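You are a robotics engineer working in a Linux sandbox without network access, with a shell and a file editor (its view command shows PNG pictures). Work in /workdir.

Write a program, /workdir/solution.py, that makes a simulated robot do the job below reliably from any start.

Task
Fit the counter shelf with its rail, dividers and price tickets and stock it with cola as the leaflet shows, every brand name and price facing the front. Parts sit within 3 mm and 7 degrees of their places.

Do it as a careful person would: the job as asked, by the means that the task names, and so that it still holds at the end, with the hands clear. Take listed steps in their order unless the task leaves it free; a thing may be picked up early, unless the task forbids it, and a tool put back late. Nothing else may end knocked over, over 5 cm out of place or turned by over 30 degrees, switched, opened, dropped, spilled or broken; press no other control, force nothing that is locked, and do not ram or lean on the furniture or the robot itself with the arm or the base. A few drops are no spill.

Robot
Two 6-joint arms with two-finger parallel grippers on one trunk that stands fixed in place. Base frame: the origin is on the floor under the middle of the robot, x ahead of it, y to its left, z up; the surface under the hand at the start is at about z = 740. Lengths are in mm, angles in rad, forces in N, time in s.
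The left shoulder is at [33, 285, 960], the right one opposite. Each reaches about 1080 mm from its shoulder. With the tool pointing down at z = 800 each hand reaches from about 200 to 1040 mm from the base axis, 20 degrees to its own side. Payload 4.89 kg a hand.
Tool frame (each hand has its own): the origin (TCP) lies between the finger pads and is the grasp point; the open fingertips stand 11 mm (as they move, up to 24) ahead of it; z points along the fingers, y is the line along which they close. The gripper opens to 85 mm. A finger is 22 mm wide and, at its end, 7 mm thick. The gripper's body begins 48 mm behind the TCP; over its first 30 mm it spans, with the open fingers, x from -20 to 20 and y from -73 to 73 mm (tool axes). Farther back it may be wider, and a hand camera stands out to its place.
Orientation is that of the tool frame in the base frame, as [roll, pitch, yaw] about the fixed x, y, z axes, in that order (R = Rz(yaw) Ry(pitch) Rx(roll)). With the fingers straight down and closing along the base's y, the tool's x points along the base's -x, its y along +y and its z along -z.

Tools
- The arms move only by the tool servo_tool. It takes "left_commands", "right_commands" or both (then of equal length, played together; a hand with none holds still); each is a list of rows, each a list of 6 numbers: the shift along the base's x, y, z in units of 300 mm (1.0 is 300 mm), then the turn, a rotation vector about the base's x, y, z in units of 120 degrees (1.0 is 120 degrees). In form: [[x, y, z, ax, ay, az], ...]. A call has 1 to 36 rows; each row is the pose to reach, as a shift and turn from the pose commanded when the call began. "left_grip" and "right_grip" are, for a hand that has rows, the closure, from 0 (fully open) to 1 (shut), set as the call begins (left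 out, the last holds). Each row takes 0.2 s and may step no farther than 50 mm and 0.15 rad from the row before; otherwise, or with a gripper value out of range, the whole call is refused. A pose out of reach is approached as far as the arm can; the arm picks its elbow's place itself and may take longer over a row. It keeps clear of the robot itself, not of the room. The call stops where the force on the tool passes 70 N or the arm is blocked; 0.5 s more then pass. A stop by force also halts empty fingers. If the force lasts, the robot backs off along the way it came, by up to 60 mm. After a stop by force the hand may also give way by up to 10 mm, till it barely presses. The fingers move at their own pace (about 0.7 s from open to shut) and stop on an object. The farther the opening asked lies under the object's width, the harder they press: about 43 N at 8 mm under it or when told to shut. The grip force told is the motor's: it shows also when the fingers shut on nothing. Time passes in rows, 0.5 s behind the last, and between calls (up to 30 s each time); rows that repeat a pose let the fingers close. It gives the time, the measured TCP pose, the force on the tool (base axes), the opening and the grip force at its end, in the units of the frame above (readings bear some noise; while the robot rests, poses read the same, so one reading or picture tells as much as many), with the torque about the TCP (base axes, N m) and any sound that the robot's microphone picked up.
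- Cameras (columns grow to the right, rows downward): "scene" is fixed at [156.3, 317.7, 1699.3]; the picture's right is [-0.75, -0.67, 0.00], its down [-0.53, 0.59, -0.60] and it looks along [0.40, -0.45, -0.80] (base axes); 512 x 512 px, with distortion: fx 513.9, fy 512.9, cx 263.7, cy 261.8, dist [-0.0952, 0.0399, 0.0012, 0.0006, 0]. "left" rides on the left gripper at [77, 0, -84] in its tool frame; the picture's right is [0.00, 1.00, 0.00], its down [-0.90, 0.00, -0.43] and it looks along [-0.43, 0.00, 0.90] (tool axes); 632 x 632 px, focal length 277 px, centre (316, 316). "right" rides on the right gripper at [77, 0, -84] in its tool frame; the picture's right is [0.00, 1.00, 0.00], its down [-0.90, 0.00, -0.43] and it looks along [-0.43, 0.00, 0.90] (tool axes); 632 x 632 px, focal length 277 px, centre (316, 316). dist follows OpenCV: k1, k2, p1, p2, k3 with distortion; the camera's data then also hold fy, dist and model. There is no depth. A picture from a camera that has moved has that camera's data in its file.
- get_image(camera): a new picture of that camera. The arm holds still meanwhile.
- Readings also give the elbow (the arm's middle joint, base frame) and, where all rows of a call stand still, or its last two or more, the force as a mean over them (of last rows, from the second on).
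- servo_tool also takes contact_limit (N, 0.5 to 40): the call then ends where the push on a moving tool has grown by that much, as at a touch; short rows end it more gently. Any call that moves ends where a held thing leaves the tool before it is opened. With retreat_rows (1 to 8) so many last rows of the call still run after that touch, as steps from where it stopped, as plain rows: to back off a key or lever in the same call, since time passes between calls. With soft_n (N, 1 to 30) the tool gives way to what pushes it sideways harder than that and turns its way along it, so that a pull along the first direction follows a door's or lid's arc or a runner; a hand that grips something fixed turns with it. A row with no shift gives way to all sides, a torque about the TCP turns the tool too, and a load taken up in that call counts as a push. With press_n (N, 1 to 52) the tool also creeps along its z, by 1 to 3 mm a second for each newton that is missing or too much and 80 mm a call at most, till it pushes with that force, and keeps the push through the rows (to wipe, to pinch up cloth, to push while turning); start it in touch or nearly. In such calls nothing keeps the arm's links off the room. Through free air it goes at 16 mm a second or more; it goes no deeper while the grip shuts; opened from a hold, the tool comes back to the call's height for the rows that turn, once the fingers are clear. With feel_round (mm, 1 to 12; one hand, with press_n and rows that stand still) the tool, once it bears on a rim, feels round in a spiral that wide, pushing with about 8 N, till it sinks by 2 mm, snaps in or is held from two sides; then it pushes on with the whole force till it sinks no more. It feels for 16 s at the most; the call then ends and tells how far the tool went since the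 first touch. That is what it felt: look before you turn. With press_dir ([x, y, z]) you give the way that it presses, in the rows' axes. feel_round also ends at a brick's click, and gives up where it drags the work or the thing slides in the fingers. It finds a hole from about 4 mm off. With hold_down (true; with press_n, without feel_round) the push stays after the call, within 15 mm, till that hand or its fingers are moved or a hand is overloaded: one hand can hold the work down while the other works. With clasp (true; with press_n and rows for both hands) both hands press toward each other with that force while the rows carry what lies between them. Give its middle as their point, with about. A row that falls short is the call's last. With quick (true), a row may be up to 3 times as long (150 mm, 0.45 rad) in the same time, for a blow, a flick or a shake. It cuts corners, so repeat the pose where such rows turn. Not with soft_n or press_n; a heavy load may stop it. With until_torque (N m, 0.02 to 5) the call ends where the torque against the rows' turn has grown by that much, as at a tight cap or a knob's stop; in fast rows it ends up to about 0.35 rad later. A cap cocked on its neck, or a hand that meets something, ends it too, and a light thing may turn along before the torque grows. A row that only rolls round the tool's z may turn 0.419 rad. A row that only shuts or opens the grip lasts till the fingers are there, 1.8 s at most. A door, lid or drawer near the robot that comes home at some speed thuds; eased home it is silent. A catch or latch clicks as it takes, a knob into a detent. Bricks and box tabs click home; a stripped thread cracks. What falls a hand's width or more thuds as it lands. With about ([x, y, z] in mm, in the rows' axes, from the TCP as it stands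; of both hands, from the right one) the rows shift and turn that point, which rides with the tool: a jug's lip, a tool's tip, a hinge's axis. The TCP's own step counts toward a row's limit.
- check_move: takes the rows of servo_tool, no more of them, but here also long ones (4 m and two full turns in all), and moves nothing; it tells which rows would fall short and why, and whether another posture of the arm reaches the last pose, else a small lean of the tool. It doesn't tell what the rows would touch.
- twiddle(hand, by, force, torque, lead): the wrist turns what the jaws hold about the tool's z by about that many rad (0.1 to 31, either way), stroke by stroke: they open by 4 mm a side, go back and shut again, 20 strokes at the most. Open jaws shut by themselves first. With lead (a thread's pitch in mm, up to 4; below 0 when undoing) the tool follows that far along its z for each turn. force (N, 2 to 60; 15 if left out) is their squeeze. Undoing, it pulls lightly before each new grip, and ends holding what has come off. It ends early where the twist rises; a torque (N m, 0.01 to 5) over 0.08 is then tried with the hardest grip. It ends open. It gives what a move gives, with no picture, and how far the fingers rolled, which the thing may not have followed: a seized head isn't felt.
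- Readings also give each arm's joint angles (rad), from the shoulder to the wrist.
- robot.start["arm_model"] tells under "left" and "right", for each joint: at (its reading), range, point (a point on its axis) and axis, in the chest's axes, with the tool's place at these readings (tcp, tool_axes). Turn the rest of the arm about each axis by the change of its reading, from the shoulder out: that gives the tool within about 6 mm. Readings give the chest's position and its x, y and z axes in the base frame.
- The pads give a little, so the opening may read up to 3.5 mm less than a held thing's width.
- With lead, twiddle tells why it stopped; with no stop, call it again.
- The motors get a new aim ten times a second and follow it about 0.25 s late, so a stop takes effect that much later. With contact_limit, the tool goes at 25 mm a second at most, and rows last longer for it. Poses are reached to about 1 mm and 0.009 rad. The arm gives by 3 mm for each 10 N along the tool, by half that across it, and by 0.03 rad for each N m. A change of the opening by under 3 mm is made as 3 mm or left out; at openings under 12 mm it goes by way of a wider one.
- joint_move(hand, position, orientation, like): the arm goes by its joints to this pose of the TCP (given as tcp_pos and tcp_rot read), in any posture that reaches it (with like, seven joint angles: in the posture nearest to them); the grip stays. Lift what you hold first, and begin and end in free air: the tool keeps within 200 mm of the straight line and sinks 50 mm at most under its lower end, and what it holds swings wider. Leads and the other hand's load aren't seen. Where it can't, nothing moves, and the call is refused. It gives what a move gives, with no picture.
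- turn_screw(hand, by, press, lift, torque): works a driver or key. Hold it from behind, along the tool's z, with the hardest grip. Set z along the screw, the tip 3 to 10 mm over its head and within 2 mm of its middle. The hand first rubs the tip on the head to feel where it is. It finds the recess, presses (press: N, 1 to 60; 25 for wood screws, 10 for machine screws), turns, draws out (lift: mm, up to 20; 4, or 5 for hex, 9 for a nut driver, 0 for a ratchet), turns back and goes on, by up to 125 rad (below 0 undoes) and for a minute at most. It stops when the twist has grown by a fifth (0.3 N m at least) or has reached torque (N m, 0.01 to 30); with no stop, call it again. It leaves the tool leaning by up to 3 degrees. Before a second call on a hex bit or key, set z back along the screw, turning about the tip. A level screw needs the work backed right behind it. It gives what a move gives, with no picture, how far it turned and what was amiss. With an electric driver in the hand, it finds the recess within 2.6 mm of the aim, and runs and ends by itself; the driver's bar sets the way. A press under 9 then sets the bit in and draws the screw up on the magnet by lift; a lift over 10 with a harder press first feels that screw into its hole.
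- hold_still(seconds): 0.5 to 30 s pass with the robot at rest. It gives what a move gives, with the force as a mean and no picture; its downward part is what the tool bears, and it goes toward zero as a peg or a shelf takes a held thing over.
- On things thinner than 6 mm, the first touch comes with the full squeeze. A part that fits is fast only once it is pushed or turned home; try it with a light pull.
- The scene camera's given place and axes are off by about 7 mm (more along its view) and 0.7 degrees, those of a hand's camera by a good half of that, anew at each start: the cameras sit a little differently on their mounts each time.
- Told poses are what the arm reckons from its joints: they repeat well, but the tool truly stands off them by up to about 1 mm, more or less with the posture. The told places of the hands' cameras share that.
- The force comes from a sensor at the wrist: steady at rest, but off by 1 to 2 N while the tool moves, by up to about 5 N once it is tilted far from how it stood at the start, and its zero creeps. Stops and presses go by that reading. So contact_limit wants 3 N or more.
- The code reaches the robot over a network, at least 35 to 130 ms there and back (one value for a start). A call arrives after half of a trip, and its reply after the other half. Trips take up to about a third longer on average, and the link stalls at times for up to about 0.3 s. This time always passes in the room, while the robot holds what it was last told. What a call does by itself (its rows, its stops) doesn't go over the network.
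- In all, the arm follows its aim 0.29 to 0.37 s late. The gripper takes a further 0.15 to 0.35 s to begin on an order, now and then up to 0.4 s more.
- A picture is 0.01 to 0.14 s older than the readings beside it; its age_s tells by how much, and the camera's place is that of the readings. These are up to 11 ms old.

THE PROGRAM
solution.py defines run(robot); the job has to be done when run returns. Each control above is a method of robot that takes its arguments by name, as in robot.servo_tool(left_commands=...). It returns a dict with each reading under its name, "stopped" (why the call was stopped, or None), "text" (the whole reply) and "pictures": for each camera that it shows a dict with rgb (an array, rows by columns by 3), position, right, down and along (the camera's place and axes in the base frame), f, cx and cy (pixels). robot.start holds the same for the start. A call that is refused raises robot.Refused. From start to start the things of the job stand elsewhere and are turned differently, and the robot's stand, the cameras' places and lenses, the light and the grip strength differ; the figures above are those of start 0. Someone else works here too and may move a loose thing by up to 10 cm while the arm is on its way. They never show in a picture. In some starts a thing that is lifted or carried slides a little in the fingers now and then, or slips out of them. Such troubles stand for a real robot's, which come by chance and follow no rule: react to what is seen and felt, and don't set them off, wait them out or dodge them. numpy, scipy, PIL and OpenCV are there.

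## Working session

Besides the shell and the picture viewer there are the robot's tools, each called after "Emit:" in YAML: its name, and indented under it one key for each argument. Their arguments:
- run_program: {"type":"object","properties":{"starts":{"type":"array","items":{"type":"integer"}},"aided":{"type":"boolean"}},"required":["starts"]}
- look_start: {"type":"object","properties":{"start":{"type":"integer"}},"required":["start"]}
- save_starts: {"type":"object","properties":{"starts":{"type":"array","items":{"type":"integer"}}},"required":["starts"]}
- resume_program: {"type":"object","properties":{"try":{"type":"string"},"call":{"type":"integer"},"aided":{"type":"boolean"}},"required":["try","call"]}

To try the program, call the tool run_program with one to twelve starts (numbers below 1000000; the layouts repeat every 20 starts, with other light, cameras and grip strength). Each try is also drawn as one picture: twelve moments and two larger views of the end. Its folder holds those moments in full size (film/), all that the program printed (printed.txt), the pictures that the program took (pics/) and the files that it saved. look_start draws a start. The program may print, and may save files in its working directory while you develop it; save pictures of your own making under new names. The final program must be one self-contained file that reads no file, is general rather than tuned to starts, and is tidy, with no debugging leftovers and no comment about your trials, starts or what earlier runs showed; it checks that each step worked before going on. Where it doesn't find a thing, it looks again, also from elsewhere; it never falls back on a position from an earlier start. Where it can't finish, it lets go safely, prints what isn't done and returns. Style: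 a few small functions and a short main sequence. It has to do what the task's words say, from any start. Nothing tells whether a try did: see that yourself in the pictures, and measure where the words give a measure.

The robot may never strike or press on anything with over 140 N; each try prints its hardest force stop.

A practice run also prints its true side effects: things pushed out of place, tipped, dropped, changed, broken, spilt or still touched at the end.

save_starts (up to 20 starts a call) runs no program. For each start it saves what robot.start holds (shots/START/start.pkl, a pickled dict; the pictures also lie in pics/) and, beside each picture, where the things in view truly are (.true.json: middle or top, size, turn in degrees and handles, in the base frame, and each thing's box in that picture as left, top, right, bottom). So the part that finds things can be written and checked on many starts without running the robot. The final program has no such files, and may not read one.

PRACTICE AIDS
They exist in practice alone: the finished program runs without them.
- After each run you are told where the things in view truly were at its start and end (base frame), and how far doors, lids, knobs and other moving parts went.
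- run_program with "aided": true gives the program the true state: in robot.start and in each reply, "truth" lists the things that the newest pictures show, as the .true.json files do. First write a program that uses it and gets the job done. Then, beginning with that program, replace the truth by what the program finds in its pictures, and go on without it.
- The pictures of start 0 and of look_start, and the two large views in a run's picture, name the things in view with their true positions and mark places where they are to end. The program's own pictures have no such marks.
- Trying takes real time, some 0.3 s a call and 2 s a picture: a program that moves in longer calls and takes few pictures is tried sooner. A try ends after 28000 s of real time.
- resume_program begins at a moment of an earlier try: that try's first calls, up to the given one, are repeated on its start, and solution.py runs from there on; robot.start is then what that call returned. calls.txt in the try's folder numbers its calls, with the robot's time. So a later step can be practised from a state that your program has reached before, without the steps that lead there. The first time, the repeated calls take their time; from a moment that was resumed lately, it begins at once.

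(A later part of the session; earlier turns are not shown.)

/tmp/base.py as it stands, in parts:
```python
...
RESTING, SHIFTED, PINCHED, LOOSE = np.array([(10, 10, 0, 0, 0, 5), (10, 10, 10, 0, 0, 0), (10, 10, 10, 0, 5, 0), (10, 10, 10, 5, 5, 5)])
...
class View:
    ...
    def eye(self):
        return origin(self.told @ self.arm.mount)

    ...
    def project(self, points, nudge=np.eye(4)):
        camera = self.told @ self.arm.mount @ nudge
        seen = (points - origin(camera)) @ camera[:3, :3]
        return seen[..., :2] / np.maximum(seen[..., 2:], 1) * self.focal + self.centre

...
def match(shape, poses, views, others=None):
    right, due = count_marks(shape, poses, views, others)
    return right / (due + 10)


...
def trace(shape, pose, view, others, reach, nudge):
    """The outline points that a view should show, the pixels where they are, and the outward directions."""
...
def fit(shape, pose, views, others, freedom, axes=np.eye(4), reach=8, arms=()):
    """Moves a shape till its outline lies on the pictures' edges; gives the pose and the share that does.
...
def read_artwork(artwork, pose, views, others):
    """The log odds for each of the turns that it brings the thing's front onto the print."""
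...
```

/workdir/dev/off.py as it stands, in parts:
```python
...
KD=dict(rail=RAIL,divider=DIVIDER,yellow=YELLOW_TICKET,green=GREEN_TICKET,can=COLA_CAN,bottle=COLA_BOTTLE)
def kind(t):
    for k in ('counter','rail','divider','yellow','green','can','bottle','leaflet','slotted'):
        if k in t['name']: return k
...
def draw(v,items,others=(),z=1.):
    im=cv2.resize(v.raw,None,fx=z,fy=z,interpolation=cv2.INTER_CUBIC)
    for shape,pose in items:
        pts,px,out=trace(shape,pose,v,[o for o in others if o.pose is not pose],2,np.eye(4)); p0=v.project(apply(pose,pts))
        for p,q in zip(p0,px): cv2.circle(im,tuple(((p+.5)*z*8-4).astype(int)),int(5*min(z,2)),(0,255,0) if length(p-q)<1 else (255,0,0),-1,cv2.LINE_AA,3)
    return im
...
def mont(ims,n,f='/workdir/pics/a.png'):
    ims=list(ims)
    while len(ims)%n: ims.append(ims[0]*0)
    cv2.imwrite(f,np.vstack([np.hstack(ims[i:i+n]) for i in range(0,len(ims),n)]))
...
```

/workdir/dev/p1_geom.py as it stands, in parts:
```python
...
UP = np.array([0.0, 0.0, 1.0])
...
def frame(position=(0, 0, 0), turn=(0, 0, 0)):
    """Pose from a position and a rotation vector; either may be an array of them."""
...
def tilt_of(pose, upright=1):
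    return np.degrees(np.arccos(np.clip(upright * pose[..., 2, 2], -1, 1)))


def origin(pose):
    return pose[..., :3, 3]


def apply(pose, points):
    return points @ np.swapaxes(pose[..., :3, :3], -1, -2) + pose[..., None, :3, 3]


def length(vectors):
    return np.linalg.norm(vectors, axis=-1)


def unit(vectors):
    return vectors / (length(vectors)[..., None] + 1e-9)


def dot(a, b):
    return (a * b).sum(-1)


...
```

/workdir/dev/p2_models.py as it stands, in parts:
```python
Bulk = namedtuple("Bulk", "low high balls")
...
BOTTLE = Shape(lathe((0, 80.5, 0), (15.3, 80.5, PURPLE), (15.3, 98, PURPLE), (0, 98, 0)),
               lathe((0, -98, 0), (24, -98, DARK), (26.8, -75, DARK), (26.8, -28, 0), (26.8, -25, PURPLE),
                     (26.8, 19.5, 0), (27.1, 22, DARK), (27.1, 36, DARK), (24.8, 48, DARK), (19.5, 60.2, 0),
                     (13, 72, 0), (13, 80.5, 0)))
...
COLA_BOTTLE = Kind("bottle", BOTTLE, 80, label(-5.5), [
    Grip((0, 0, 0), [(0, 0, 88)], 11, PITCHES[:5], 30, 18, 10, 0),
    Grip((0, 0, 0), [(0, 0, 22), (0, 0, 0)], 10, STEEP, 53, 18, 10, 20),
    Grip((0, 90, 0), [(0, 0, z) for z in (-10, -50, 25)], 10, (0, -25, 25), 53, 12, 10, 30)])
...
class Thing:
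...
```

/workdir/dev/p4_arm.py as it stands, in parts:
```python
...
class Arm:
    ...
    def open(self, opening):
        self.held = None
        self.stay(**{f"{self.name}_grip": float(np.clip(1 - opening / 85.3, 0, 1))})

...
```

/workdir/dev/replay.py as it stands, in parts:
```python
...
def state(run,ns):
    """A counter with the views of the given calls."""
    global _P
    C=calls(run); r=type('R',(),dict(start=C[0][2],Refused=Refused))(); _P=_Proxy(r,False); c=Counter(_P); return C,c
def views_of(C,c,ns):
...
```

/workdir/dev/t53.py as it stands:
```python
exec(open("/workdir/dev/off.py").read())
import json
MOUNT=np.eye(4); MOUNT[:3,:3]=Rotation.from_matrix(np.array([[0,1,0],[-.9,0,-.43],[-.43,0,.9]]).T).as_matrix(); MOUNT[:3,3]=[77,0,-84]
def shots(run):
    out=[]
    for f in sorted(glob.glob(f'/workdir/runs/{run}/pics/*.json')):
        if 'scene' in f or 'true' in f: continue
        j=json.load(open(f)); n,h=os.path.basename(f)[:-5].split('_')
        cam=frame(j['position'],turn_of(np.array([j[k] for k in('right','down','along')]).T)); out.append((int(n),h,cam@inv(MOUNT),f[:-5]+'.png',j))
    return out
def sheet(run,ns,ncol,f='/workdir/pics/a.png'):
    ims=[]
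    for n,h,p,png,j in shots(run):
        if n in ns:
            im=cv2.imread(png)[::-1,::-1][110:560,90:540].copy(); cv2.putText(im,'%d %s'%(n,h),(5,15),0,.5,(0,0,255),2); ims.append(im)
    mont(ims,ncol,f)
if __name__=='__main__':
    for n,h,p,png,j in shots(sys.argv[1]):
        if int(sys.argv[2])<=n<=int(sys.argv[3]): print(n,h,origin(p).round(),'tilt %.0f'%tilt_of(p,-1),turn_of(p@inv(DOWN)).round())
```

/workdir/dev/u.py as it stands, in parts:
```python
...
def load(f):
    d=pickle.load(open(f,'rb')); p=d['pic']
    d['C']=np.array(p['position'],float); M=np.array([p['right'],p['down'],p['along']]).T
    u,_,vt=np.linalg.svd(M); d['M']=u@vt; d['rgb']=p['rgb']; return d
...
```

Emit:
run_program:
  starts: [131,115,128,113,119]
  aided: true

```text
start 131: the program ran to its end; ended at 1064 s after 748 calls; force stops 0; side effects: none; picture: runs/029_start131/film.png
truly, at the start (base frame, mm): front rail middle [546.0, -51.0, 770.0], turned -91.0 degrees; shelf divider middle [512.0, 41.0, 778.0], turned -91.0 degrees; shelf divider middle [508.0, -143.0, 778.0], turned -91.0 degrees; shelf divider middle [476.0, 50.0, 778.0], turned -91.0 degrees; yellow price ticket middle [472.0, -190.0, 773.0], turned -91.0 degrees; green price ticket middle [473.0, -95.0, 773.0], turned -91.0 degrees; small cola bottle middle [662.0, 260.0, 838.0], turned -57.0 degrees; small cola bottle middle [860.0, 446.0, 838.0], turned 124.0 degrees; small cola bottle middle [842.0, 76.0, 838.0], turned -92.0 degrees; small cola bottle middle [806.0, 256.0, 838.0], turned -109.0 degrees; slim cola can middle [537.0, -336.0, 807.0], turned -70.0 degrees; slim cola can middle [783.0, -424.0, 807.0], turned 135.0 degrees; slim cola can middle [709.0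, -344.0, 807.0], turned 89.0 degrees; slim cola can middle [786.0, -239.0, 807.0], turned 21.0 degrees; slotted block middle [510.0, -51.0, 750.0], turned -91.0 degrees; counter shelf middle [677.0, 0.0, 790.0], turned -90.0 degrees
truly, at the end (base frame, mm): front rail middle [632.0, 1.0, 792.0], turned 90.0 degrees; shelf divider middle [698.0, 86.0, 800.0], turned 0.0 degrees; shelf divider middle [698.0, -86.0, 800.0], turned 180.0 degrees; shelf divider middle [698.0, 0.0, 800.0], turned 180.0 degrees; yellow price ticket middle [598.0, 86.0, 771.0], turned -90.0 degrees; green price ticket middle [598.0, -85.0, 771.0], turned -90.0 degrees; small cola bottle middle [727.0, 130.0, 868.0], turned -84.0 degrees; small cola bottle middle [667.0, 130.0, 868.0], turned -85.0 degrees; small cola bottle middle [727.0, 44.0, 868.0], turned -86.0 degrees; small cola bottle middle [668.0, 44.0, 868.0], turned -86.0 degrees; slim cola can middle [668.0, -43.0, 837.0], turned -91.0 degrees; slim cola can middle [668.0, -130.0, 837.0], turned -90.0 degrees; slim cola can middle [728.0, -129.0, 837.0], turned -90.0 degrees; slim cola can middle [727.0, -43.0, 837.0], turned -91.0 degrees
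The shelf is fitted and stocked.

start 115: the program ran to its end; ended at 1043 s after 733 calls; force stops 0; side effects: none; picture: runs/029_start115/film.png
truly, at the start (base frame, mm): front rail middle [486.0, 94.0, 770.0], turned -82.0 degrees; shelf divider middle [438.0, 180.0, 778.0], turned -82.0 degrees; shelf divider middle [463.0, -2.0, 778.0], turned -82.0 degrees; shelf divider middle [401.0, 183.0, 778.0], turned -82.0 degrees; yellow price ticket middle [434.0, -54.0, 773.0], turned -82.0 degrees; green price ticket middle [421.0, 40.0, 773.0], turned -82.0 degrees; small cola bottle middle [795.0, 134.0, 838.0], turned -90.0 degrees; small cola bottle middle [777.0, 310.0, 838.0], turned 52.0 degrees; small cola bottle middle [659.0, 502.0, 838.0], turned 95.0 degrees; small cola bottle middle [440.0, 421.0, 838.0], turned 81.0 degrees; slim cola can middle [752.0, -188.0, 807.0], turned -17.0 degrees; slim cola can middle [453.0, -352.0, 807.0], turned 178.0 degrees; slim cola can middle [637.0, -195.0, 807.0], turned -82.0 degrees; slim cola can middle [777.0, -78.0, 807.0], turned 51.0 degrees; counter shelf middle [627.0, 50.0, 790.0], turned -90.0 degrees; slotted block middle [451.0, 89.0, 750.0], turned -82.0 degrees
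truly, at the end (base frame, mm): front rail middle [582.0, 50.0, 792.0], turned -90.0 degrees; shelf divider middle [648.0, 136.0, 800.0], turned 0.0 degrees; shelf divider middle [647.0, 50.0, 800.0], turned 0.0 degrees; shelf divider middle [648.0, -36.0, 800.0], turned 180.0 degrees; yellow price ticket middle [548.0, 136.0, 771.0], turned -90.0 degrees; green price ticket middle [548.0, -36.0, 771.0], turned -90.0 degrees; small cola bottle middle [678.0, 92.0, 868.0], turned -89.0 degrees; small cola bottle middle [677.0, 179.0, 868.0], turned -88.0 degrees; small cola bottle middle [617.0, 179.0, 868.0], turned -89.0 degrees; small cola bottle middle [617.0, 93.0, 868.0], turned -88.0 degrees; slim cola can middle [618.0, 7.0, 837.0], turned -90.0 degrees; slim cola can middle [618.0, -80.0, 837.0], turned -89.0 degrees; slim cola can middle [677.0, -79.0, 837.0], turned -90.0 degrees; slim cola can middle [677.0, 7.0, 837.0], turned -89.0 degrees
The shelf is fitted and stocked.

start 128: the program ran to its end; ended at 1199 s after 827 calls; force stops 0; side effects: none; picture: runs/029_start128/film.png
truly, at the start (base frame, mm): front rail middle [536.0, 50.0, 770.0], turned -90.0 degrees; shelf divider middle [500.0, 142.0, 778.0], turned -90.0 degrees; shelf divider middle [500.0, -42.0, 778.0], turned -90.0 degrees; shelf divider middle [464.0, 150.0, 778.0], turned -90.0 degrees; yellow price ticket middle [464.0, -90.0, 773.0], turned -90.0 degrees; green price ticket middle [464.0, 5.0, 773.0], turned -90.0 degrees; small cola bottle middle [519.0, 317.0, 838.0], turned -140.0 degrees; small cola bottle middle [653.0, 364.0, 838.0], turned -37.0 degrees; small cola bottle middle [828.0, -43.0, 838.0], turned -145.0 degrees; small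 cola bottle middle [593.0, 516.0, 838.0], turned 129.0 degrees; slim cola can middle [588.0, -225.0, 807.0], turned -79.0 degrees; slim cola can middle [715.0, -342.0, 807.0], turned 87.0 degrees; slim cola can middle [808.0, -181.0, 807.0], turned -8.0 degrees; slim cola can middle [479.0, -309.0, 807.0], turned 74.0 degrees; slotted block middle [500.0, 50.0, 750.0], turned -90.0 degrees; counter shelf middle [677.0, 50.0, 790.0], turned -90.0 degrees
truly, at the end (base frame, mm): front rail middle [633.0, 50.0, 792.0], turned -90.0 degrees; shelf divider middle [698.0, 136.0, 800.0], turned -180.0 degrees; shelf divider middle [698.0, 50.0, 800.0], turned -180.0 degrees; shelf divider middle [698.0, -36.0, 800.0], turned 0.0 degrees; yellow price ticket middle [598.0, 136.0, 771.0], turned -90.0 degrees; green price ticket middle [598.0, -36.0, 771.0], turned -90.0 degrees; small cola bottle middle [668.0, 93.0, 868.0], turned -91.0 degrees; small cola bottle middle [728.0, 92.0, 868.0], turned -91.0 degrees; small cola bottle middle [727.0, 179.0, 868.0], turned -91.0 degrees; small cola bottle middle [668.0, 178.0, 868.0], turned -89.0 degrees; slim cola can middle [726.0, -78.0, 837.0], turned -89.0 degrees; slim cola can middle [668.0, 7.0, 837.0], turned -88.0 degrees; slim cola can middle [728.0, 7.0, 837.0], turned -88.0 degrees; slim cola can middle [668.0, -79.0, 837.0], turned -89.0 degrees
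Looking again: the divider slipped out.
The shelf is fitted and stocked.

start 113: the program ran to its end; ended at 1069 s after 767 calls; force stops 0; side effects: none; picture: runs/029_start113/film.png
truly, at the start (base frame, mm): front rail middle [436.0, -5.0, 770.0], turned -93.0 degrees; shelf divider middle [404.0, 88.0, 778.0], turned -93.0 degrees; shelf divider middle [395.0, -95.0, 778.0], turned -93.0 degrees; shelf divider middle [369.0, 98.0, 778.0], turned -93.0 degrees; yellow price ticket middle [357.0, -141.0, 773.0], turned -93.0 degrees; green price ticket middle [362.0, -47.0, 773.0], turned -93.0 degrees; small cola bottle middle [732.0, 184.0, 838.0], turned 57.0 degrees; small cola bottle middle [641.0, 384.0, 838.0], turned 102.0 degrees; small cola bottle middle [427.0, 269.0, 838.0], turned 4.0 degrees; small cola bottle middle [554.0, 420.0, 838.0], turned 89.0 degrees; slim cola can middle [722.0, -294.0, 807.0], turned 41.0 degrees; slim cola can middle [410.0, -343.0, 807.0], turned -7.0 degrees; slim cola can middle [592.0, -270.0, 807.0], turned -155.0 degrees; slim cola can middle [412.0, -236.0, 807.0], turned -73.0 degrees; counter shelf middle [577.0, 0.0, 790.0], turned -90.0 degrees; slotted block middle [400.0, -3.0, 750.0], turned -93.0 degrees
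truly, at the end (base frame, mm): front rail middle [532.0, 1.0, 792.0], turned -90.0 degrees; shelf divider middle [598.0, 86.0, 800.0], turned 0.0 degrees; shelf divider middle [598.0, 0.0, 800.0], turned 180.0 degrees; shelf divider middle [598.0, -86.0, 800.0], turned -180.0 degrees; yellow price ticket middle [498.0, 86.0, 771.0], turned -91.0 degrees; green price ticket middle [498.0, -86.0, 771.0], turned -90.0 degrees; small cola bottle middle [628.0, 42.0, 868.0], turned -91.0 degrees; small cola bottle middle [567.0, 43.0, 868.0], turned -91.0 degrees; small cola bottle middle [628.0, 129.0, 868.0], turned -92.0 degrees; small cola bottle middle [568.0, 129.0, 868.0], turned -91.0 degrees; slim cola can middle [627.0, -129.0, 837.0], turned -88.0 degrees; slim cola can middle [567.0, -128.0, 837.0], turned -89.0 degrees; slim cola can middle [627.0, -42.0, 837.0], turned -88.0 degrees; slim cola can middle [567.0, -41.0, 837.0], turned -89.0 degrees
The shelf is fitted and stocked.

start 119: the program ran to its end; ended at 1445 s after 1008 calls; force stops 0; side effects: none; picture: runs/029_start119/film.png
truly, at the start (base frame, mm): front rail middle [448.0, 49.0, 770.0], turned -89.0 degrees; shelf divider middle [410.0, 140.0, 778.0], turned -89.0 degrees; shelf divider middle [414.0, -44.0, 778.0], turned -89.0 degrees; shelf divider middle [374.0, 147.0, 778.0], turned -89.0 degrees; yellow price ticket middle [379.0, -93.0, 773.0], turned -89.0 degrees; green price ticket middle [377.0, 2.0, 773.0], turned -89.0 degrees; small cola bottle middle [649.0, 350.0, 838.0], turned -94.0 degrees; small cola bottle middle [622.0, 526.0, 838.0], turned 83.0 degrees; small cola bottle middle [772.0, 236.0, 838.0], turned -90.0 degrees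; small cola bottle middle [499.0, 402.0, 838.0], turned -46.0 degrees; slim cola can middle [406.0, -264.0, 807.0], turned -102.0 degrees; slim cola can middle [559.0, -333.0, 807.0], turned 88.0 degrees; slim cola can middle [456.0, -185.0, 807.0], turned -75.0 degrees; slim cola can middle [424.0, -375.0, 807.0], turned -110.0 degrees; counter shelf middle [577.0, 50.0, 790.0], turned -90.0 degrees; slotted block middle [412.0, 48.0, 750.0], turned -89.0 degrees
truly, at the end (base frame, mm): front rail middle [532.0, 51.0, 792.0], turned 90.0 degrees; shelf divider middle [598.0, 136.0, 800.0], turned 0.0 degrees; shelf divider middle [598.0, 50.0, 800.0], turned 0.0 degrees; shelf divider middle [598.0, -36.0, 800.0], turned -180.0 degrees; yellow price ticket middle [498.0, 136.0, 771.0], turned -90.0 degrees; green price ticket middle [497.0, -36.0, 771.0], turned -90.0 degrees; small cola bottle middle [628.0, 180.0, 868.0], turned -91.0 degrees; small cola bottle middle [567.0, 180.0, 868.0], turned -91.0 degrees; small cola bottle middle [628.0, 93.0, 868.0], turned -92.0 degrees; small cola bottle middle [568.0, 93.0, 868.0], turned -90.0 degrees; slim cola can middle [568.0, 8.0, 837.0], turned -87.0 degrees; slim cola can middle [627.0, -78.0, 837.0], turned -87.0 degrees; slim cola can middle [628.0, 8.0, 837.0], turned -89.0 degrees; slim cola can middle [568.0, -79.0, 837.0], turned -89.0 degrees
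Looking again: a divider has moved.
Looking again: the rail slipped out.
Looking again: the bottle slipped out.
The shelf is fitted and stocked.
```

```bash
cd /workdir; grep -E "SURVEYED|measure (can|bottle).* [123] ERR|PLAN (can|bottle)" runs/029_start131/log.txt | sed -E 's/\[0\.[0-9, .]*\]//' | cut -c1-260; cat dev/t58.py; cat dev/t55.py | head -40
```

```text
[70 81s 203s] SURVEYED [677.5   0.4 740. ] r[ 0.  0. -0.]  ['[-3.7  1.8  1.5] r[-0.2  0.1  0.6]', '[-3.4  2.3 -6. ] r[ 0.2 -0.2  0.1]'] 14 things [9.0, 9.0, 9.0, 9.0, 9.0, 9.0, 9.0, 9.0, 9.0, 9.0, 9.0, 9.0, 9.0, 9.0]
[270 369s 508s] PLAN can [ 786.9 -238.1  807. ] r[ -0.    0.  109.4] ('right', 'tilts 0 0', 53.0, '[727.9 -42.4 837. ] r[ 0.  0. -0.]')
[292 421s 559s]   measure can 0.49 [715.5 -41.4 917.5] r[-0.  -0.1  1.9]  lead 28 2 ERR [0.5 1.6 0.5] yaw 0.9 tilt 0.1/0
[306 441s 576s]   measure can 0.58 [727.5 -41.9 837. ] r[ 0. -0.  1.]  lead 9 2 ERR [0.5 1.1 0. ] yaw 2.0 tilt 0.0/0
[306 441s 582s] PLAN can [ 709.1 -343.9  807. ] r[  0.    0.  178.1] ('right', 'tilts 0 0', 53.0, '[ 727.6 -128.   837. ] r[ 0.  0. -0.]')
[332 485s 627s]   measure can 0.52 [ 715.7 -128.1  917.4] r [0.52, 0.52, 0.52, 0.24, 0.25] lead 31 2 ERR [0.7 0.9 0.4] yaw -0.1 tilt 0.2/0
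[344 504s 643s]   measure can 0.55 [ 729.1 -128.   837. ] r [0.61, 0.61, 0.55, 0.55] lead 13 2 ERR [1.1 1.  0. ] yaw 0.0 tilt 0.0/0
[344 504s 655s] PLAN bottle [842.8  76.3 838. ] r[ 0.  -0.  -2.6] ('left', 'tilts 0 0', 30.0, '[728.1  43.9 868. ] r')
[371 559s 712s]   measure bottle 0.22 [715.   44.3 948.2] r[-0.1  0.5 -3. ]  lead 18 2 ERR [-0.   0.3  0.2] yaw -4.0 tilt 0.5/1
[387 580s 731s]   measure bottle 0.33 [727.7  43.5 868. ] r[-0.  -0.   2.1]  lead 11 2 ERR [ 0.7 -0.5  0. ] yaw -1.9 tilt 0.0/0
[387 580s 733s] PLAN bottle [662.  260.3 838. ] r[ 0.   0.  31.7] ('left', 'tilts 0 0', 30.0, '[727.7 129.3 868. ] r')
[407 605s 757s]   measure bottle 0.26 [714.8 128.9 947.8] r[-0.1  0.4 -4.9]  lead 15 2 ERR [ 0.8 -1.1 -0.2] yaw -5.9 tilt 0.4/0
[423 626s 777s]   measure bottle 0.38 [727.5 130.1 868. ] r[-0. -0.  4.]  lead 12 2 ERR [0.5 0.1 0. ] yaw -2.0 tilt 0.0/0
[423 626s 782s] PLAN can [ 537.6 -335.   807. ] r[-0.  -0.  20.3] ('right', 'tilts 0 0', 53.0, '[667.6 -42.6 837. ] r')
[448 662s 812s]   measure can 0.52 [654.9 -43.  916.4] r [0.51, 0.53, 0.41, 0.42, 0.2] lead 22 2 ERR [0.9 1.  0.4] yaw 1.0 tilt 0.3/0
[466 685s 832s]   measure can 0.60 [668.6 -42.1 837. ] r[ 0. -0.  1.]  lead 12 2 ERR [0.6 0.9 0. ] yaw 2.0 tilt 0.0/0
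[466 685s 835s] PLAN can [ 783.3 -423.3  807. ] r[   0.     0.  -136.5] ('right', 'tilts 0 0', 53.0, '[ 667.8 -128.2  837. ] r[ 0.  0. -0.]')
[488 717s 864s]   measure can 0.52 [ 655.6 -127.8  917.1] r [0.54, 0.52, 0.53, 0.51, 0.26] lead 28 2 ERR [-0.4  1.2  0.1] yaw 0.8 tilt 0.1/0
[502 736s 880s]   measure can 0.63 [ 668.4 -128.5  837. ] r[-0.  -0.   0.9]  lead 7 2 ERR [0.4 1.5 0. ] yaw 0.9 tilt 0.0/0
[502 736s 887s] PLAN bottle [806.2 255.8 838. ] r[  0.    0.  -20.7] ('left', 'tilts 0 0', 30.0, '[668.1  43.8 868. ] r[ 0.   0.  -0.1]')
[529 783s 934s]   measure bottle 0.36 [654.1  43.6 947.8] r[ 0.1  0.7 -2.1]  lead 19 2 ERR [ 0.1 -0.4 -0.2] yaw -3.1 tilt 0.7/1
[549 805s 954s]   measure bottle 0.40 [668.4  43.9 868. ] r[-0.   0.   1.1]  lead 11 2 ERR [ 0.4 -0.1  0. ] yaw -2.9 tilt 0.0/0
[549 805s 956s] PLAN bottle [860.5 447.2 838. ] r[   0.    -0.  -146.2] ('left', 'tilts 0 0', 30.0, '[667.6 129.4 868. ] r')
[573 842s 990s]   measure bottle 0.31 [654.1 128.9 947.6] r[ 0.   0.7 -3.7]  lead 19 2 ERR [ 0.1 -0.1 -0.4] yaw -4.7 tilt 0.7/1
[593 865s 1011s]   measure bottle 0.46 [666.9 129.9 868. ] r[ 0. -0.  2.]  lead 9 2 ERR [-0.1 -0.1  0. ] yaw -3.0 tilt 0.0/0
[746 1045s 1176s] SURVEYED [677.5   0.5 740. ] r  ['[-3.7  1.8  1.5] r[-0.2  0.1  0.6]', '[-3.4  2.3 -6. ] r[ 0.2 -0.2  0.1]'] 14 things [0.17, 0.23, 0.23, 0.38, 0.14, 0.23, 0.29, 0.57, 0.19, 0.25, 0.43, 0.57, 0.14, 0.26]
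exec(open("/workdir/dev/replay.py").read().split("if __name__")[0])
run=sys.argv[1]; C,c=state(run,None)
def inner(s,poses):
    x, y, z = (poses[..., :3, k] for k in range(3))
    wrist = origin(poses) - 242 * z; out = wrist - s.base
    radius = length(out[..., :2]).clip(135)
    heading = np.arctan2(out[..., 1], out[..., 0]) + s.side * np.arcsin(134 / radius)
    across = np.stack([-np.sin(heading), np.cos(heading), 0 * heading], -1)
    ahead = unit(np.cross(z, across)); span = out - 100 * ahead + 134 * s.side * across
    P=s.posture(poses)
    return dict(wrist=wrist.round(),radius=radius.round(),head=np.degrees(heading).round(),stretch=length(span).round(),zacr=dot(z,across).round(2),h2u=length(P.balls[..., -6:, :3] - (origin(poses) - 70 * z)[..., None, :]).min(-1).round(),roll=P.roll.round(),ok=P.reached)
if __name__=='__main__':
  for i in range(int(sys.argv[2]),int(sys.argv[3])+1):
    name,kw,rep=C[i]
    for a in c.arms:
        if a.name+'_commands' in kw:
            a.note(rep); print(i,a.name,np.round(rep[a.name+'_joint angles'],2),np.round(rep[a.name+'_elbow']),*inner(a,a.pose).items())
            if 'reach' in rep['text'] or rep['stopped']: print('    ',rep['text'][:330].replace('\n',' '))
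exec(open("/workdir/dev/t53.py").read().split("if __name__")[0])
run='022_start108'
S={s[0]:s for s in shots(run)}
c=world(8); c.things=[]
def view(n,poses={},op={}):
    n,h,p,png,j=S[n]; a=c.arms[h=='right']; a.pose=a.aim=p
    pic=dict(j); pic['rgb']=cv2.imread(png)[:,:,::-1].copy()
    v=View(pic,a,a.parts()[:1]+c.other(a).parts()); v.raw=pic['rgb']; return v
L,R=c.arms
first=[min(n for n in S if S[n][1]==h and n>0) for h in('left','right')]
for n in first: view(n)
L.pose=L.rest;R.pose=R.rest
ns=[n for n in S if n>0][:14]; print(ns)
vs=[]
for n in ns:
    L.pose=L.rest;R.pose=R.rest; vs.append(view(n))
for reach in (12,4):
    pose,sup=fit(SHELF,c.shelf.pose,vs,[],RESTING,reach=reach,arms=c.arms); c.shelf.pose=pose; print(show(pose),sup,[show(a.mount) for a in c.arms])
if __name__=='__main__':
  for nr,nl in((411,412),(563,564)):
    L.pose=S[nl][2]; L.opening=51; R.opening=85
    vs=[view(nr),view(nl)]
    t=Thing(BOTTLE,frame((origin(c.shelf.pose@frame((50.5-12,43,128+80))))),COLA_BOTTLE); t.front_known=True
    c.things=[t]
    if nr==411: g=inv(t.pose)@L.pose; print('grasp',show(g))
    t.pose=L.pose@inv(g)
    L.held=t; L.grasp=Grasps(g,0,53,18,10,0)
    print('start',show(t.pose))
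    for name,V in(('both',vs),('right',vs[:1]),('left',vs[1:])):
        a,b=fits_in_hand(c,t,V,L.pose); print(name,show(a[0]),'%.2f'%a[1],show(b[0]),'%.2f'%b[1])
        p,s=fit(BOTTLE,t.pose,V,[],LOOSE); print('   loose',show(p),'%.2f %.2f'%(s,match(BOTTLE,p,V,[])), 'in tool',show(inv(L.pose)@p), show(inv(g)))
    p,s=fit(BOTTLE,t.pose,vs[:1],[],LOOSE); p,s=fit(BOTTLE,p,vs,[],LOOSE); print('seq',show(p),s,match(BOTTLE,p,vs,[]),show(inv(L.pose)@p))
    if nr==411: mont([draw(v,[(BOTTLE,q)],[],1)[::-1,::-1,::-1] for q in (t.pose,p) for v in vs],2)
```

```bash
cd /workdir/dev; cat replay.py | cut -c1-220
```

```text
exec(open("/workdir/dev/off.py").read())
exec(open('/workdir/dev/tail.py').read()); _LOGFILE='/dev/stdout'
def _log(*a): print('[%d %.0fs]'%(_P.n if _P else 0,time.time()-_T0),*a,flush=True)
class Refused(Exception): pass
def state(run,ns):
    """A counter with the views of the given calls."""
    global _P
    C=calls(run); r=type('R',(),dict(start=C[0][2],Refused=Refused))(); _P=_Proxy(r,False); c=Counter(_P); return C,c
def views_of(C,c,ns):
    out=[]
    for i,(name,kw,rep) in enumerate(C[:max(ns)+1]):
        if name=='get_image':
            if i in ns:
                a=c.arms[kw['camera']=='right']; _P.n=i; out.append(View(rep['pictures'][a.name],a,a.parts()[:1]+c.other(a).parts()))
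                for t in rep.get('truth',[]):
                    _P.truth=[u for u in _P.truth if not(u['name']==t['name'] and length(np.subtract(u['centre'],t['centre']))<10)]+[t]
        else:
            for a in c.arms: a.note(rep); a.aim=a.pose
    return out
def offline_survey(run,n=None):
    global tour
    C,c=state(run,None); ns=[i for i,x in enumerate(C) if x[0]=='get_image']
    if n is None:
        hs=[C[i][1]['camera'] for i in ns]; ch=[k for k in range(1,len(hs)) if hs[k]!=hs[k-1]]+[len(hs)]*4; n=(ch[1],min(ch[3],ch[2]+4))
    V=views_of(C,c,ns[:n[1]]); parts=[V[:n[0]],V[n[0]:]]
    tour=lambda *a: parts.pop(0)
    survey(c); return C,c,V
if __name__=='__main__':
    for r in sys.argv[1:]: offline_survey(r)
```

```bash
cd /workdir/dev; cat > t59.py <<'EOF'
exec(open("/workdir/dev/replay.py").read().split("if __name__")[0])
def _log(*a): pass
def vec(s): return np.array([float(x) for x in re.findall(r'-?\d+\.?\d*',s)])
def cases(run):
    C,c=state(run,None); L=open(f'/workdir/runs/{run}/log.txt').read().split('\n')
    ns=[i for i,x in enumerate(C) if x[0]=='get_image']; out=[]
    s=[l for l in L if 'SURVEYED' in l][0]
    for a,m in zip(c.arms,re.findall(r"'(\[.*?\]) r(\[.*?\])'",s)): a.mount0=frame(vec(m[0]),vec(m[1]))
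    rows=[]
    for prev,l in zip(L,L[1:]):
        m=re.match(r'\[(\d+) .*measure (can|bottle) (0\.\d+) (\[.*?\]) r(\[.*?\]).* 2 ERR (\[.*?\]) yaw (\S+)',l)
        if m: rows.append((int(m[1]),m[2],frame(vec(m[4]),vec(m[5])),float(m[7]),' taken ' in prev))
    first=[min(n for n in ns if C[n][1]['camera']==h) for h in('left','right')]
    need=sorted({*first,*[n for r in rows for n in [k for k in ns if k<=r[0]][-2:]]})
    V=dict(zip(need,views_of(C,c,need)))
    for a in c.arms: a.mount=a.mount0
    for n,k,pose,err,held in rows:
        if tilt_of(pose)<10: out.append(dict(run=run,n=n,kind=KD[k],pose=pose,err=err,held=held,views=[V[k] for k in ns if k<=n and k in V][-2:]))
    return out
def yaw(kind,pose,views):
    o=read_artwork(kind.artwork,pose,views,[]); k=(np.arange(-30,31))%360; j=o[k].argmax(); return j-30,o[k][j]-np.median(o)
if __name__=='__main__':
  for run in sys.argv[1:]:
    for q in cases(run):
        if not q['held']: continue
        s=''
        for v in q['views']:
            y,w=yaw(q['kind'],q['pose'],[v]); p,sup=fit(q['kind'].shape,q['pose'],[v],[],0.3*LOOSE,reach=4); y2,w2=yaw(q['kind'],p,[v])
            e=v.eye-origin(q['pose'])
            s+=' | %5s az%4.0f d%3.0f %5.1f(%2.0f) refit %5.1f(%2.0f) %s'%(v.arm.name,np.degrees(np.arctan2(-e[1],-e[0])),length(e),q['err']+y,w,q['err']+y2,w2,origin(p-q['pose']).round(1))
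        print(run[-3:],q['n'],q['kind'].name[:3],'%5.1f'%q['err'],s)
EOF
python t59.py 029_start131 029_start113 029_start119 | cut -c1-200
```

```text
Traceback (most recent call last):
  File "/workdir/dev/t59.py", line 24, in <module>
    for q in cases(run):
             ~~~~~^^^^^
  File "/workdir/dev/t59.py", line 15, in cases
    V=dict(zip(need,views_of(C,c,need)))
                    ~~~~~~~~^^^^^^^^^^
  File "<string>", line 18, in views_of
  File "/workdir/dev/p4_arm.py", line 25, in note
    position, angles, self.opening, force = (reply[f"{self.name}_{key}"] for key in keys)
    ^^^^^^^^^^^^^^^^^^^^^^^^^^^^^^^^^^^^^
  File "/workdir/dev/p4_arm.py", line 25, in <genexpr>
    position, angles, self.opening, force = (reply[f"{self.name}_{key}"] for key in keys)
                                             ~~~~~^^^^^^^^^^^^^^^^^^^^^^
KeyError: 'left_tcp_pos'
```

```bash
cd /workdir/dev; sed -i 's/^        else:$/        elif name!="check_move":/' replay.py; python t59.py 029_start131 029_start113 029_start119 | cut -c1-200
```

```text
131 292 can   0.9  |  left az -14 d335   1.9(23) refit  -1.1(23) [-0.9 -0.7  0.4] | right az   2 d152  -1.1(15) refit  -0.1(13) [ 0.8  0.3 -0.7]
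131 332 can  -0.1  |  left az -29 d335   0.9(26) refit  -1.1(27) [ 0.4 -0.9 -0.6] | right az -28 d153  -2.1(20) refit  -2.1(19) [ 0.7 -0.4 -0.5]
131 371 bot  -4.0  | right az  15 d342  -4.0(20) refit  -4.0(20) [ 0.1  0.3 -0.2] |  left az   3 d200  -5.0( 0) refit  -6.0( 1) [ 0.5 -1.1 -1.3]
131 407 bot  -5.9  | right az  15 d341  -5.9(17) refit  -3.9(18) [-0.9  0.6  0.2] |  left az   2 d201  -5.9( 1) refit  -6.9( 1) [ 0.7 -0.7 -0.8]
131 448 can   1.0  |  left az -14 d335   3.0(18) refit  -1.0(22) [-2.  -1.   1.5] | right az   2 d153  -1.0(15) refit  -2.0( 5) [ 1.  -1.  -0.4]
131 488 can   0.8  |  left az -14 d414   2.8(13) refit   0.8(14) [-1.1 -0.6  0.9] | right az  17 d153   0.8(24) refit   0.8(17) [-0.8  0.4  0.2]
131 529 bot  -3.1  | right az  15 d341  -3.1(21) refit  -2.1(18) [-1.7  0.1  0.1] |  left az   4 d199  26.9( 2) refit  26.9( 2) [ 0.1  0.2 -0.7]
131 573 bot  -4.7  | right az  15 d341  -4.7(21) refit  -4.7(19) [-0.8  0.1 -0.2] |  left az   3 d200  25.3( 2) refit  -7.7( 2) [ 0.1 -2.1 -0.8]
113 304 can  -1.9  |  left az -15 d345  -3.9(19) refit  -0.9(22) [-0.8  1.4 -0. ] | right az   0 d158   0.1(16) refit   0.1(14) [-0.3  0.2  0.1]
113 342 can  -1.9  |  left az -15 d423  -4.9(10) refit  -0.9(13) [-0.5  1.2  0.2] | right az  15 d157  -1.9(23) refit  -0.9(17) [-0.9  0.4  0.3]
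113 381 bot   1.4  | right az  15 d345   0.4(20) refit   1.4(16) [-1.1 -0.2 -0.2] |  left az  -1 d208  -2.6( 3) refit  -3.6( 1) [ 0.9 -0.2 -1.9]
113 421 bot   2.2  | right az  15 d345   1.2(19) refit  -0.8(16) [-1.5 -1.1  0.2] |  left az  -1 d208  -3.8( 2) refit  -3.8( 7) [-0.7  0.2 -1.2]
113 466 can  -1.0  |  left az -15 d345  -4.0(20) refit  -2.0(21) [-1.1  1.   0.6] | right az  -1 d157   0.0(18) refit  -1.0(17) [-0.5 -0.   0.6]
113 506 can  -2.1  |  left az -15 d345  -4.1(18) refit  -1.1(20) [-0.1  1.1 -0.2] | right az -15 d157  -2.1(17) refit  -1.1(15) [-0.7  0.2  0. ]
113 551 bot   1.0  | right az  15 d345   1.0(21) refit  -2.0(17) [-1.9 -1.4  0.3] |  left az -15 d209   0.0( 2) refit   1.0( 4) [ 0.1  0.7 -0.4]
113 591 bot   0.3  | right az  15 d345  -0.7(21) refit  -4.7(18) [-1.2 -1.5  0.1] |  left az  -0 d210  19.3( 2) refit  30.3( 3) [ 0.2 -1.3 -0.9]
119 468 can  -1.1  |  left az -16 d334  -2.1(19) refit  -1.1(25) [-0.5  0.5  1.2] | right az   3 d139  -0.1(14) refit  -2.1(14) [ 0.7 -0.7 -1.7]
119 510 can  -2.4  |  left az -16 d334  -4.4(15) refit  -1.4(24) [ 0.8  0.9 -0. ] | right az  17 d138  -1.4(16) refit   3.6(11) [0.3 1.7 0.2]
119 549 bot   1.6  | right az  16 d327   0.6(21) refit   0.6(22) [ 0.2 -0.  -0.1] |  left az  -3 d199  -1.4( 1) refit  -4.4( 6) [-0.3 -0.3 -1.2]
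119 583 bot   0.9  | right az  31 d327   0.9(27) refit  -0.1(27) [-0.2 -0.5 -0.1] |  left az  -1 d200  12.9( 1) refit  -2.1( 5) [-0.5  0.2 -0.4]
119 628 can  -2.3  |  left az -16 d334  -4.3(19) refit  -1.3(24) [0.3 0.8 0.4] | right az   2 d139  -1.3(14) refit  -4.3( 4) [ 1.9 -1.6 -1.2]
119 670 can  -0.3  |  left az -16 d334  -3.3(14) refit   0.7(21) [0.4 1.  0.7] | right az  32 d139  -0.3(27) refit  -3.3(24) [ 0.9 -0.7 -1.1]
119 715 bot   0.0  | right az  16 d327  -1.0(22) refit  -4.0(21) [ 0.  -1.2  0.2] |  left az  -2 d199  13.0( 4) refit  13.0( 3) [ 0.3 -0.2 -0.9]
119 839 bot   1.2  | right az  15 d405   1.2(14) refit  -1.8(15) [ 0.4 -0.9  0.2] |  left az  -3 d198  15.2( 2) refit  12.2( 5) [-0.5 -0.1 -0.6]
```

```bash
cd /workdir/dev; cat > t60.py <<'EOF'
exec(open("/workdir/dev/t59.py").read().split("if __name__=='__main__':\n  for")[0])
ims=[]
for run,ns in(('029_start131',(407,573)),('029_start113',(591,)),('029_start119',(715,))):
    for q in cases(run):
        if q['n'] in ns:
            v=q['views'][0]; p,sup=fit(BOTTLE,q['pose'],[v],[],0.3*LOOSE,reach=4)
            px=v.project(apply(p,BOTTLE.skin)); c=(px.min(0)+px.max(0))/2; z=5
            im=draw(v,[(BOTTLE,p)],[],z); ims.append(cv2.getRectSubPix(im,(330,800),tuple(map(float,c*z)))[::-1,::-1,::-1])
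mont(ims,4)
EOF
python t60.py
```

```text
(no output)
```

View /workdir/pics/a.png

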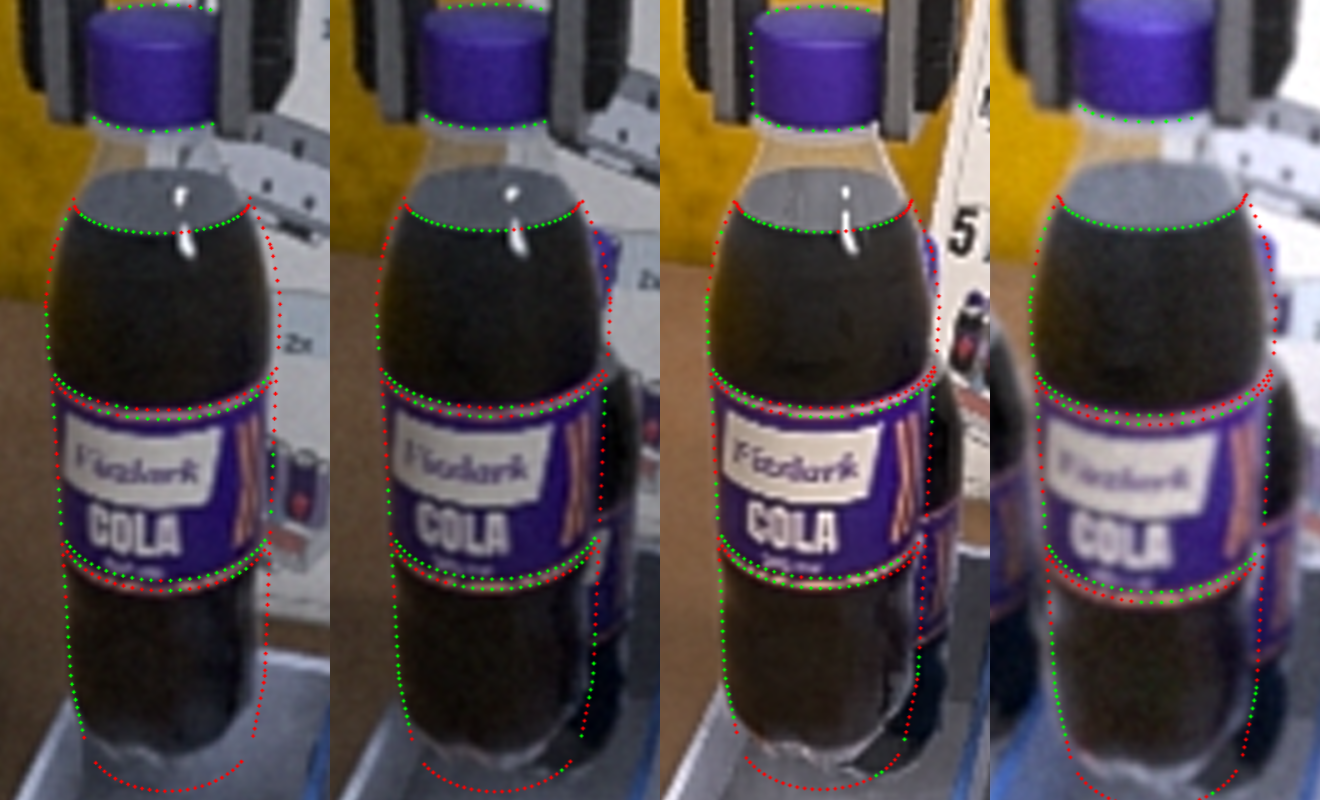

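```bash
cd /workdir/dev; cat > t61.py <<'EOF'
exec(open("/workdir/dev/t59.py").read().split("if __name__=='__main__':\n  for")[0])
Q=[q for r in ('131','113','119','115','128') for q in cases('029_start'+r)]
for q in Q:
    for v in q['views']: v.arm=copy(v.arm); v.arm.robot=None; v.robot_parts=[(p.shape.low,p.shape.high,p.pose) for p in v.robot_parts] if isinstance(v.robot_parts[0],Thing) else v.robot_parts
    q['kind']=q['kind'].name
pickle.dump(Q,open('/tmp/Q.pkl','wb'))
EOF
python t61.py; cat > t62.py <<'EOF'
exec(open("/workdir/dev/t59.py").read().split("if __name__=='__main__':\n  for")[0])
Q=pickle.load(open('/tmp/Q.pkl','rb'))
for q in Q:
    q['kind']=KD[q['kind']]
    for v in q['views']:
        if not isinstance(v.robot_parts[0],Thing): v.robot_parts=[Thing(Bulk(a,b,None),p) for a,b,p in v.robot_parts]
def profile(K,shape):
    rows=[]; rings=[]
    for q in Q:
        if q['kind'] is not K or not q['held']: continue
        v=q['views'][0]; p=fit(shape,q['pose'],q['views'],[],0.3*LOOSE,reach=4)[0]; pts,px,out=trace(shape,p,v,[],4,np.eye(4)); w=apply(p,pts)
        r=dot(px-v.project(w),out)*((w-v.eye)@(v.told@v.arm.mount)[:3,2])/v.focal
        side=np.cross(unit(origin(p)-v.eye),UP); s=(w-origin(p))@unit(side)/np.maximum(length(pts[:,:2]),1)
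        onring=np.isin(pts[:,2].round(2),np.unique(shape.corners[:,2].round(2)))
        for z in range(-98,98,7):
            m=(abs(pts[:,2]-z)<=3.5)&~onring
            a,b=r[m&(s>.8)],r[m&(s<-.8)]
            if np.isfinite(a).any() and np.isfinite(b).any(): rows.append((z,(np.nanmedian(a)+np.nanmedian(b))/2,length(pts[m,:2]).mean()))
        for z in np.unique(pts[onring,2].round(2)):
            m=(abs(pts[:,2]-z)<.01)&(abs(s)<.6)
            if np.isfinite(r[m]).any(): rings.append((z,np.nanmedian(r[m])))
    rows=np.array(rows); rings=np.array(rings)
    for z in np.unique(rows[:,0]): m=rows[:,0]==z; print('side',z,m.sum(),'r %.1f'%rows[m,2].mean(),np.percentile(rows[m,1],[25,50,75]).round(1))
    for z in np.unique(rings[:,0]): m=rings[:,0]==z; print('ring',z,m.sum(),np.percentile(rings[m,1],[10,25,50,75,90]).round(1))
if __name__=='__main__': profile(COLA_BOTTLE,BOTTLE)
EOF
python t62.py
```

```text
side -98.0 8 r 24.2 [-4.4 -3.5 -2.5]
side -91.0 19 r 24.9 [-3.4 -2.6 -1.6]
side -84.0 15 r 25.8 [-2.  -0.9 -0.8]
side -77.0 16 r 26.5 [-1.4 -0.7 -0.3]
side -70.0 17 r 26.8 [-1.4 -1.1 -0.3]
side -63.0 14 r 26.8 [-1.5 -1.2 -0.5]
side -56.0 15 r 26.8 [-2.  -1.7 -0.8]
side -49.0 18 r 26.8 [-2.7 -2.2 -1.7]
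side -42.0 12 r 26.8 [-2.4 -1.8 -1.6]
side -21.0 16 r 26.8 [-0.4  0.3  1.3]
side -14.0 16 r 26.8 [-2.2 -0.4 -0. ]
side 7.0 19 r 26.8 [-0.6 -0.4  0.3]
side 14.0 19 r 26.8 [-0.8 -0.4  0.2]
side 21.0 20 r 27.0 [-1.2 -1.  -0.9]
side 28.0 20 r 27.1 [-1.  -0.9 -0.3]
side 35.0 20 r 27.0 [-1.4 -1.2 -1. ]
side 42.0 18 r 26.0 [-2.  -1.6 -1.3]
side 49.0 19 r 24.2 [-1.9 -1.6 -1.3]
side 56.0 11 r 21.1 [-1.3 -1.2 -0.9]
ring -98.0 8 [-2.5 -1.6  0.7  1.5  2.3]
ring -28.0 20 [-1.6 -1.3 -1.1 -0.8 -0.4]
ring -25.0 20 [-0.2 -0.1  0.2  0.4  0.5]
ring 19.5 20 [1.7 1.9 2.1 2.2 2.3]
ring 22.0 20 [-0.5 -0.3 -0.2 -0.1  0.1]
ring 60.2 20 [-0.1  0.   0.1  0.3  0.3]
ring 80.5 20 [-0.6 -0.5 -0.3 -0.1 -0. ]
ring 98.0 20 [0.1 0.3 0.4 0.6 0.7]
```

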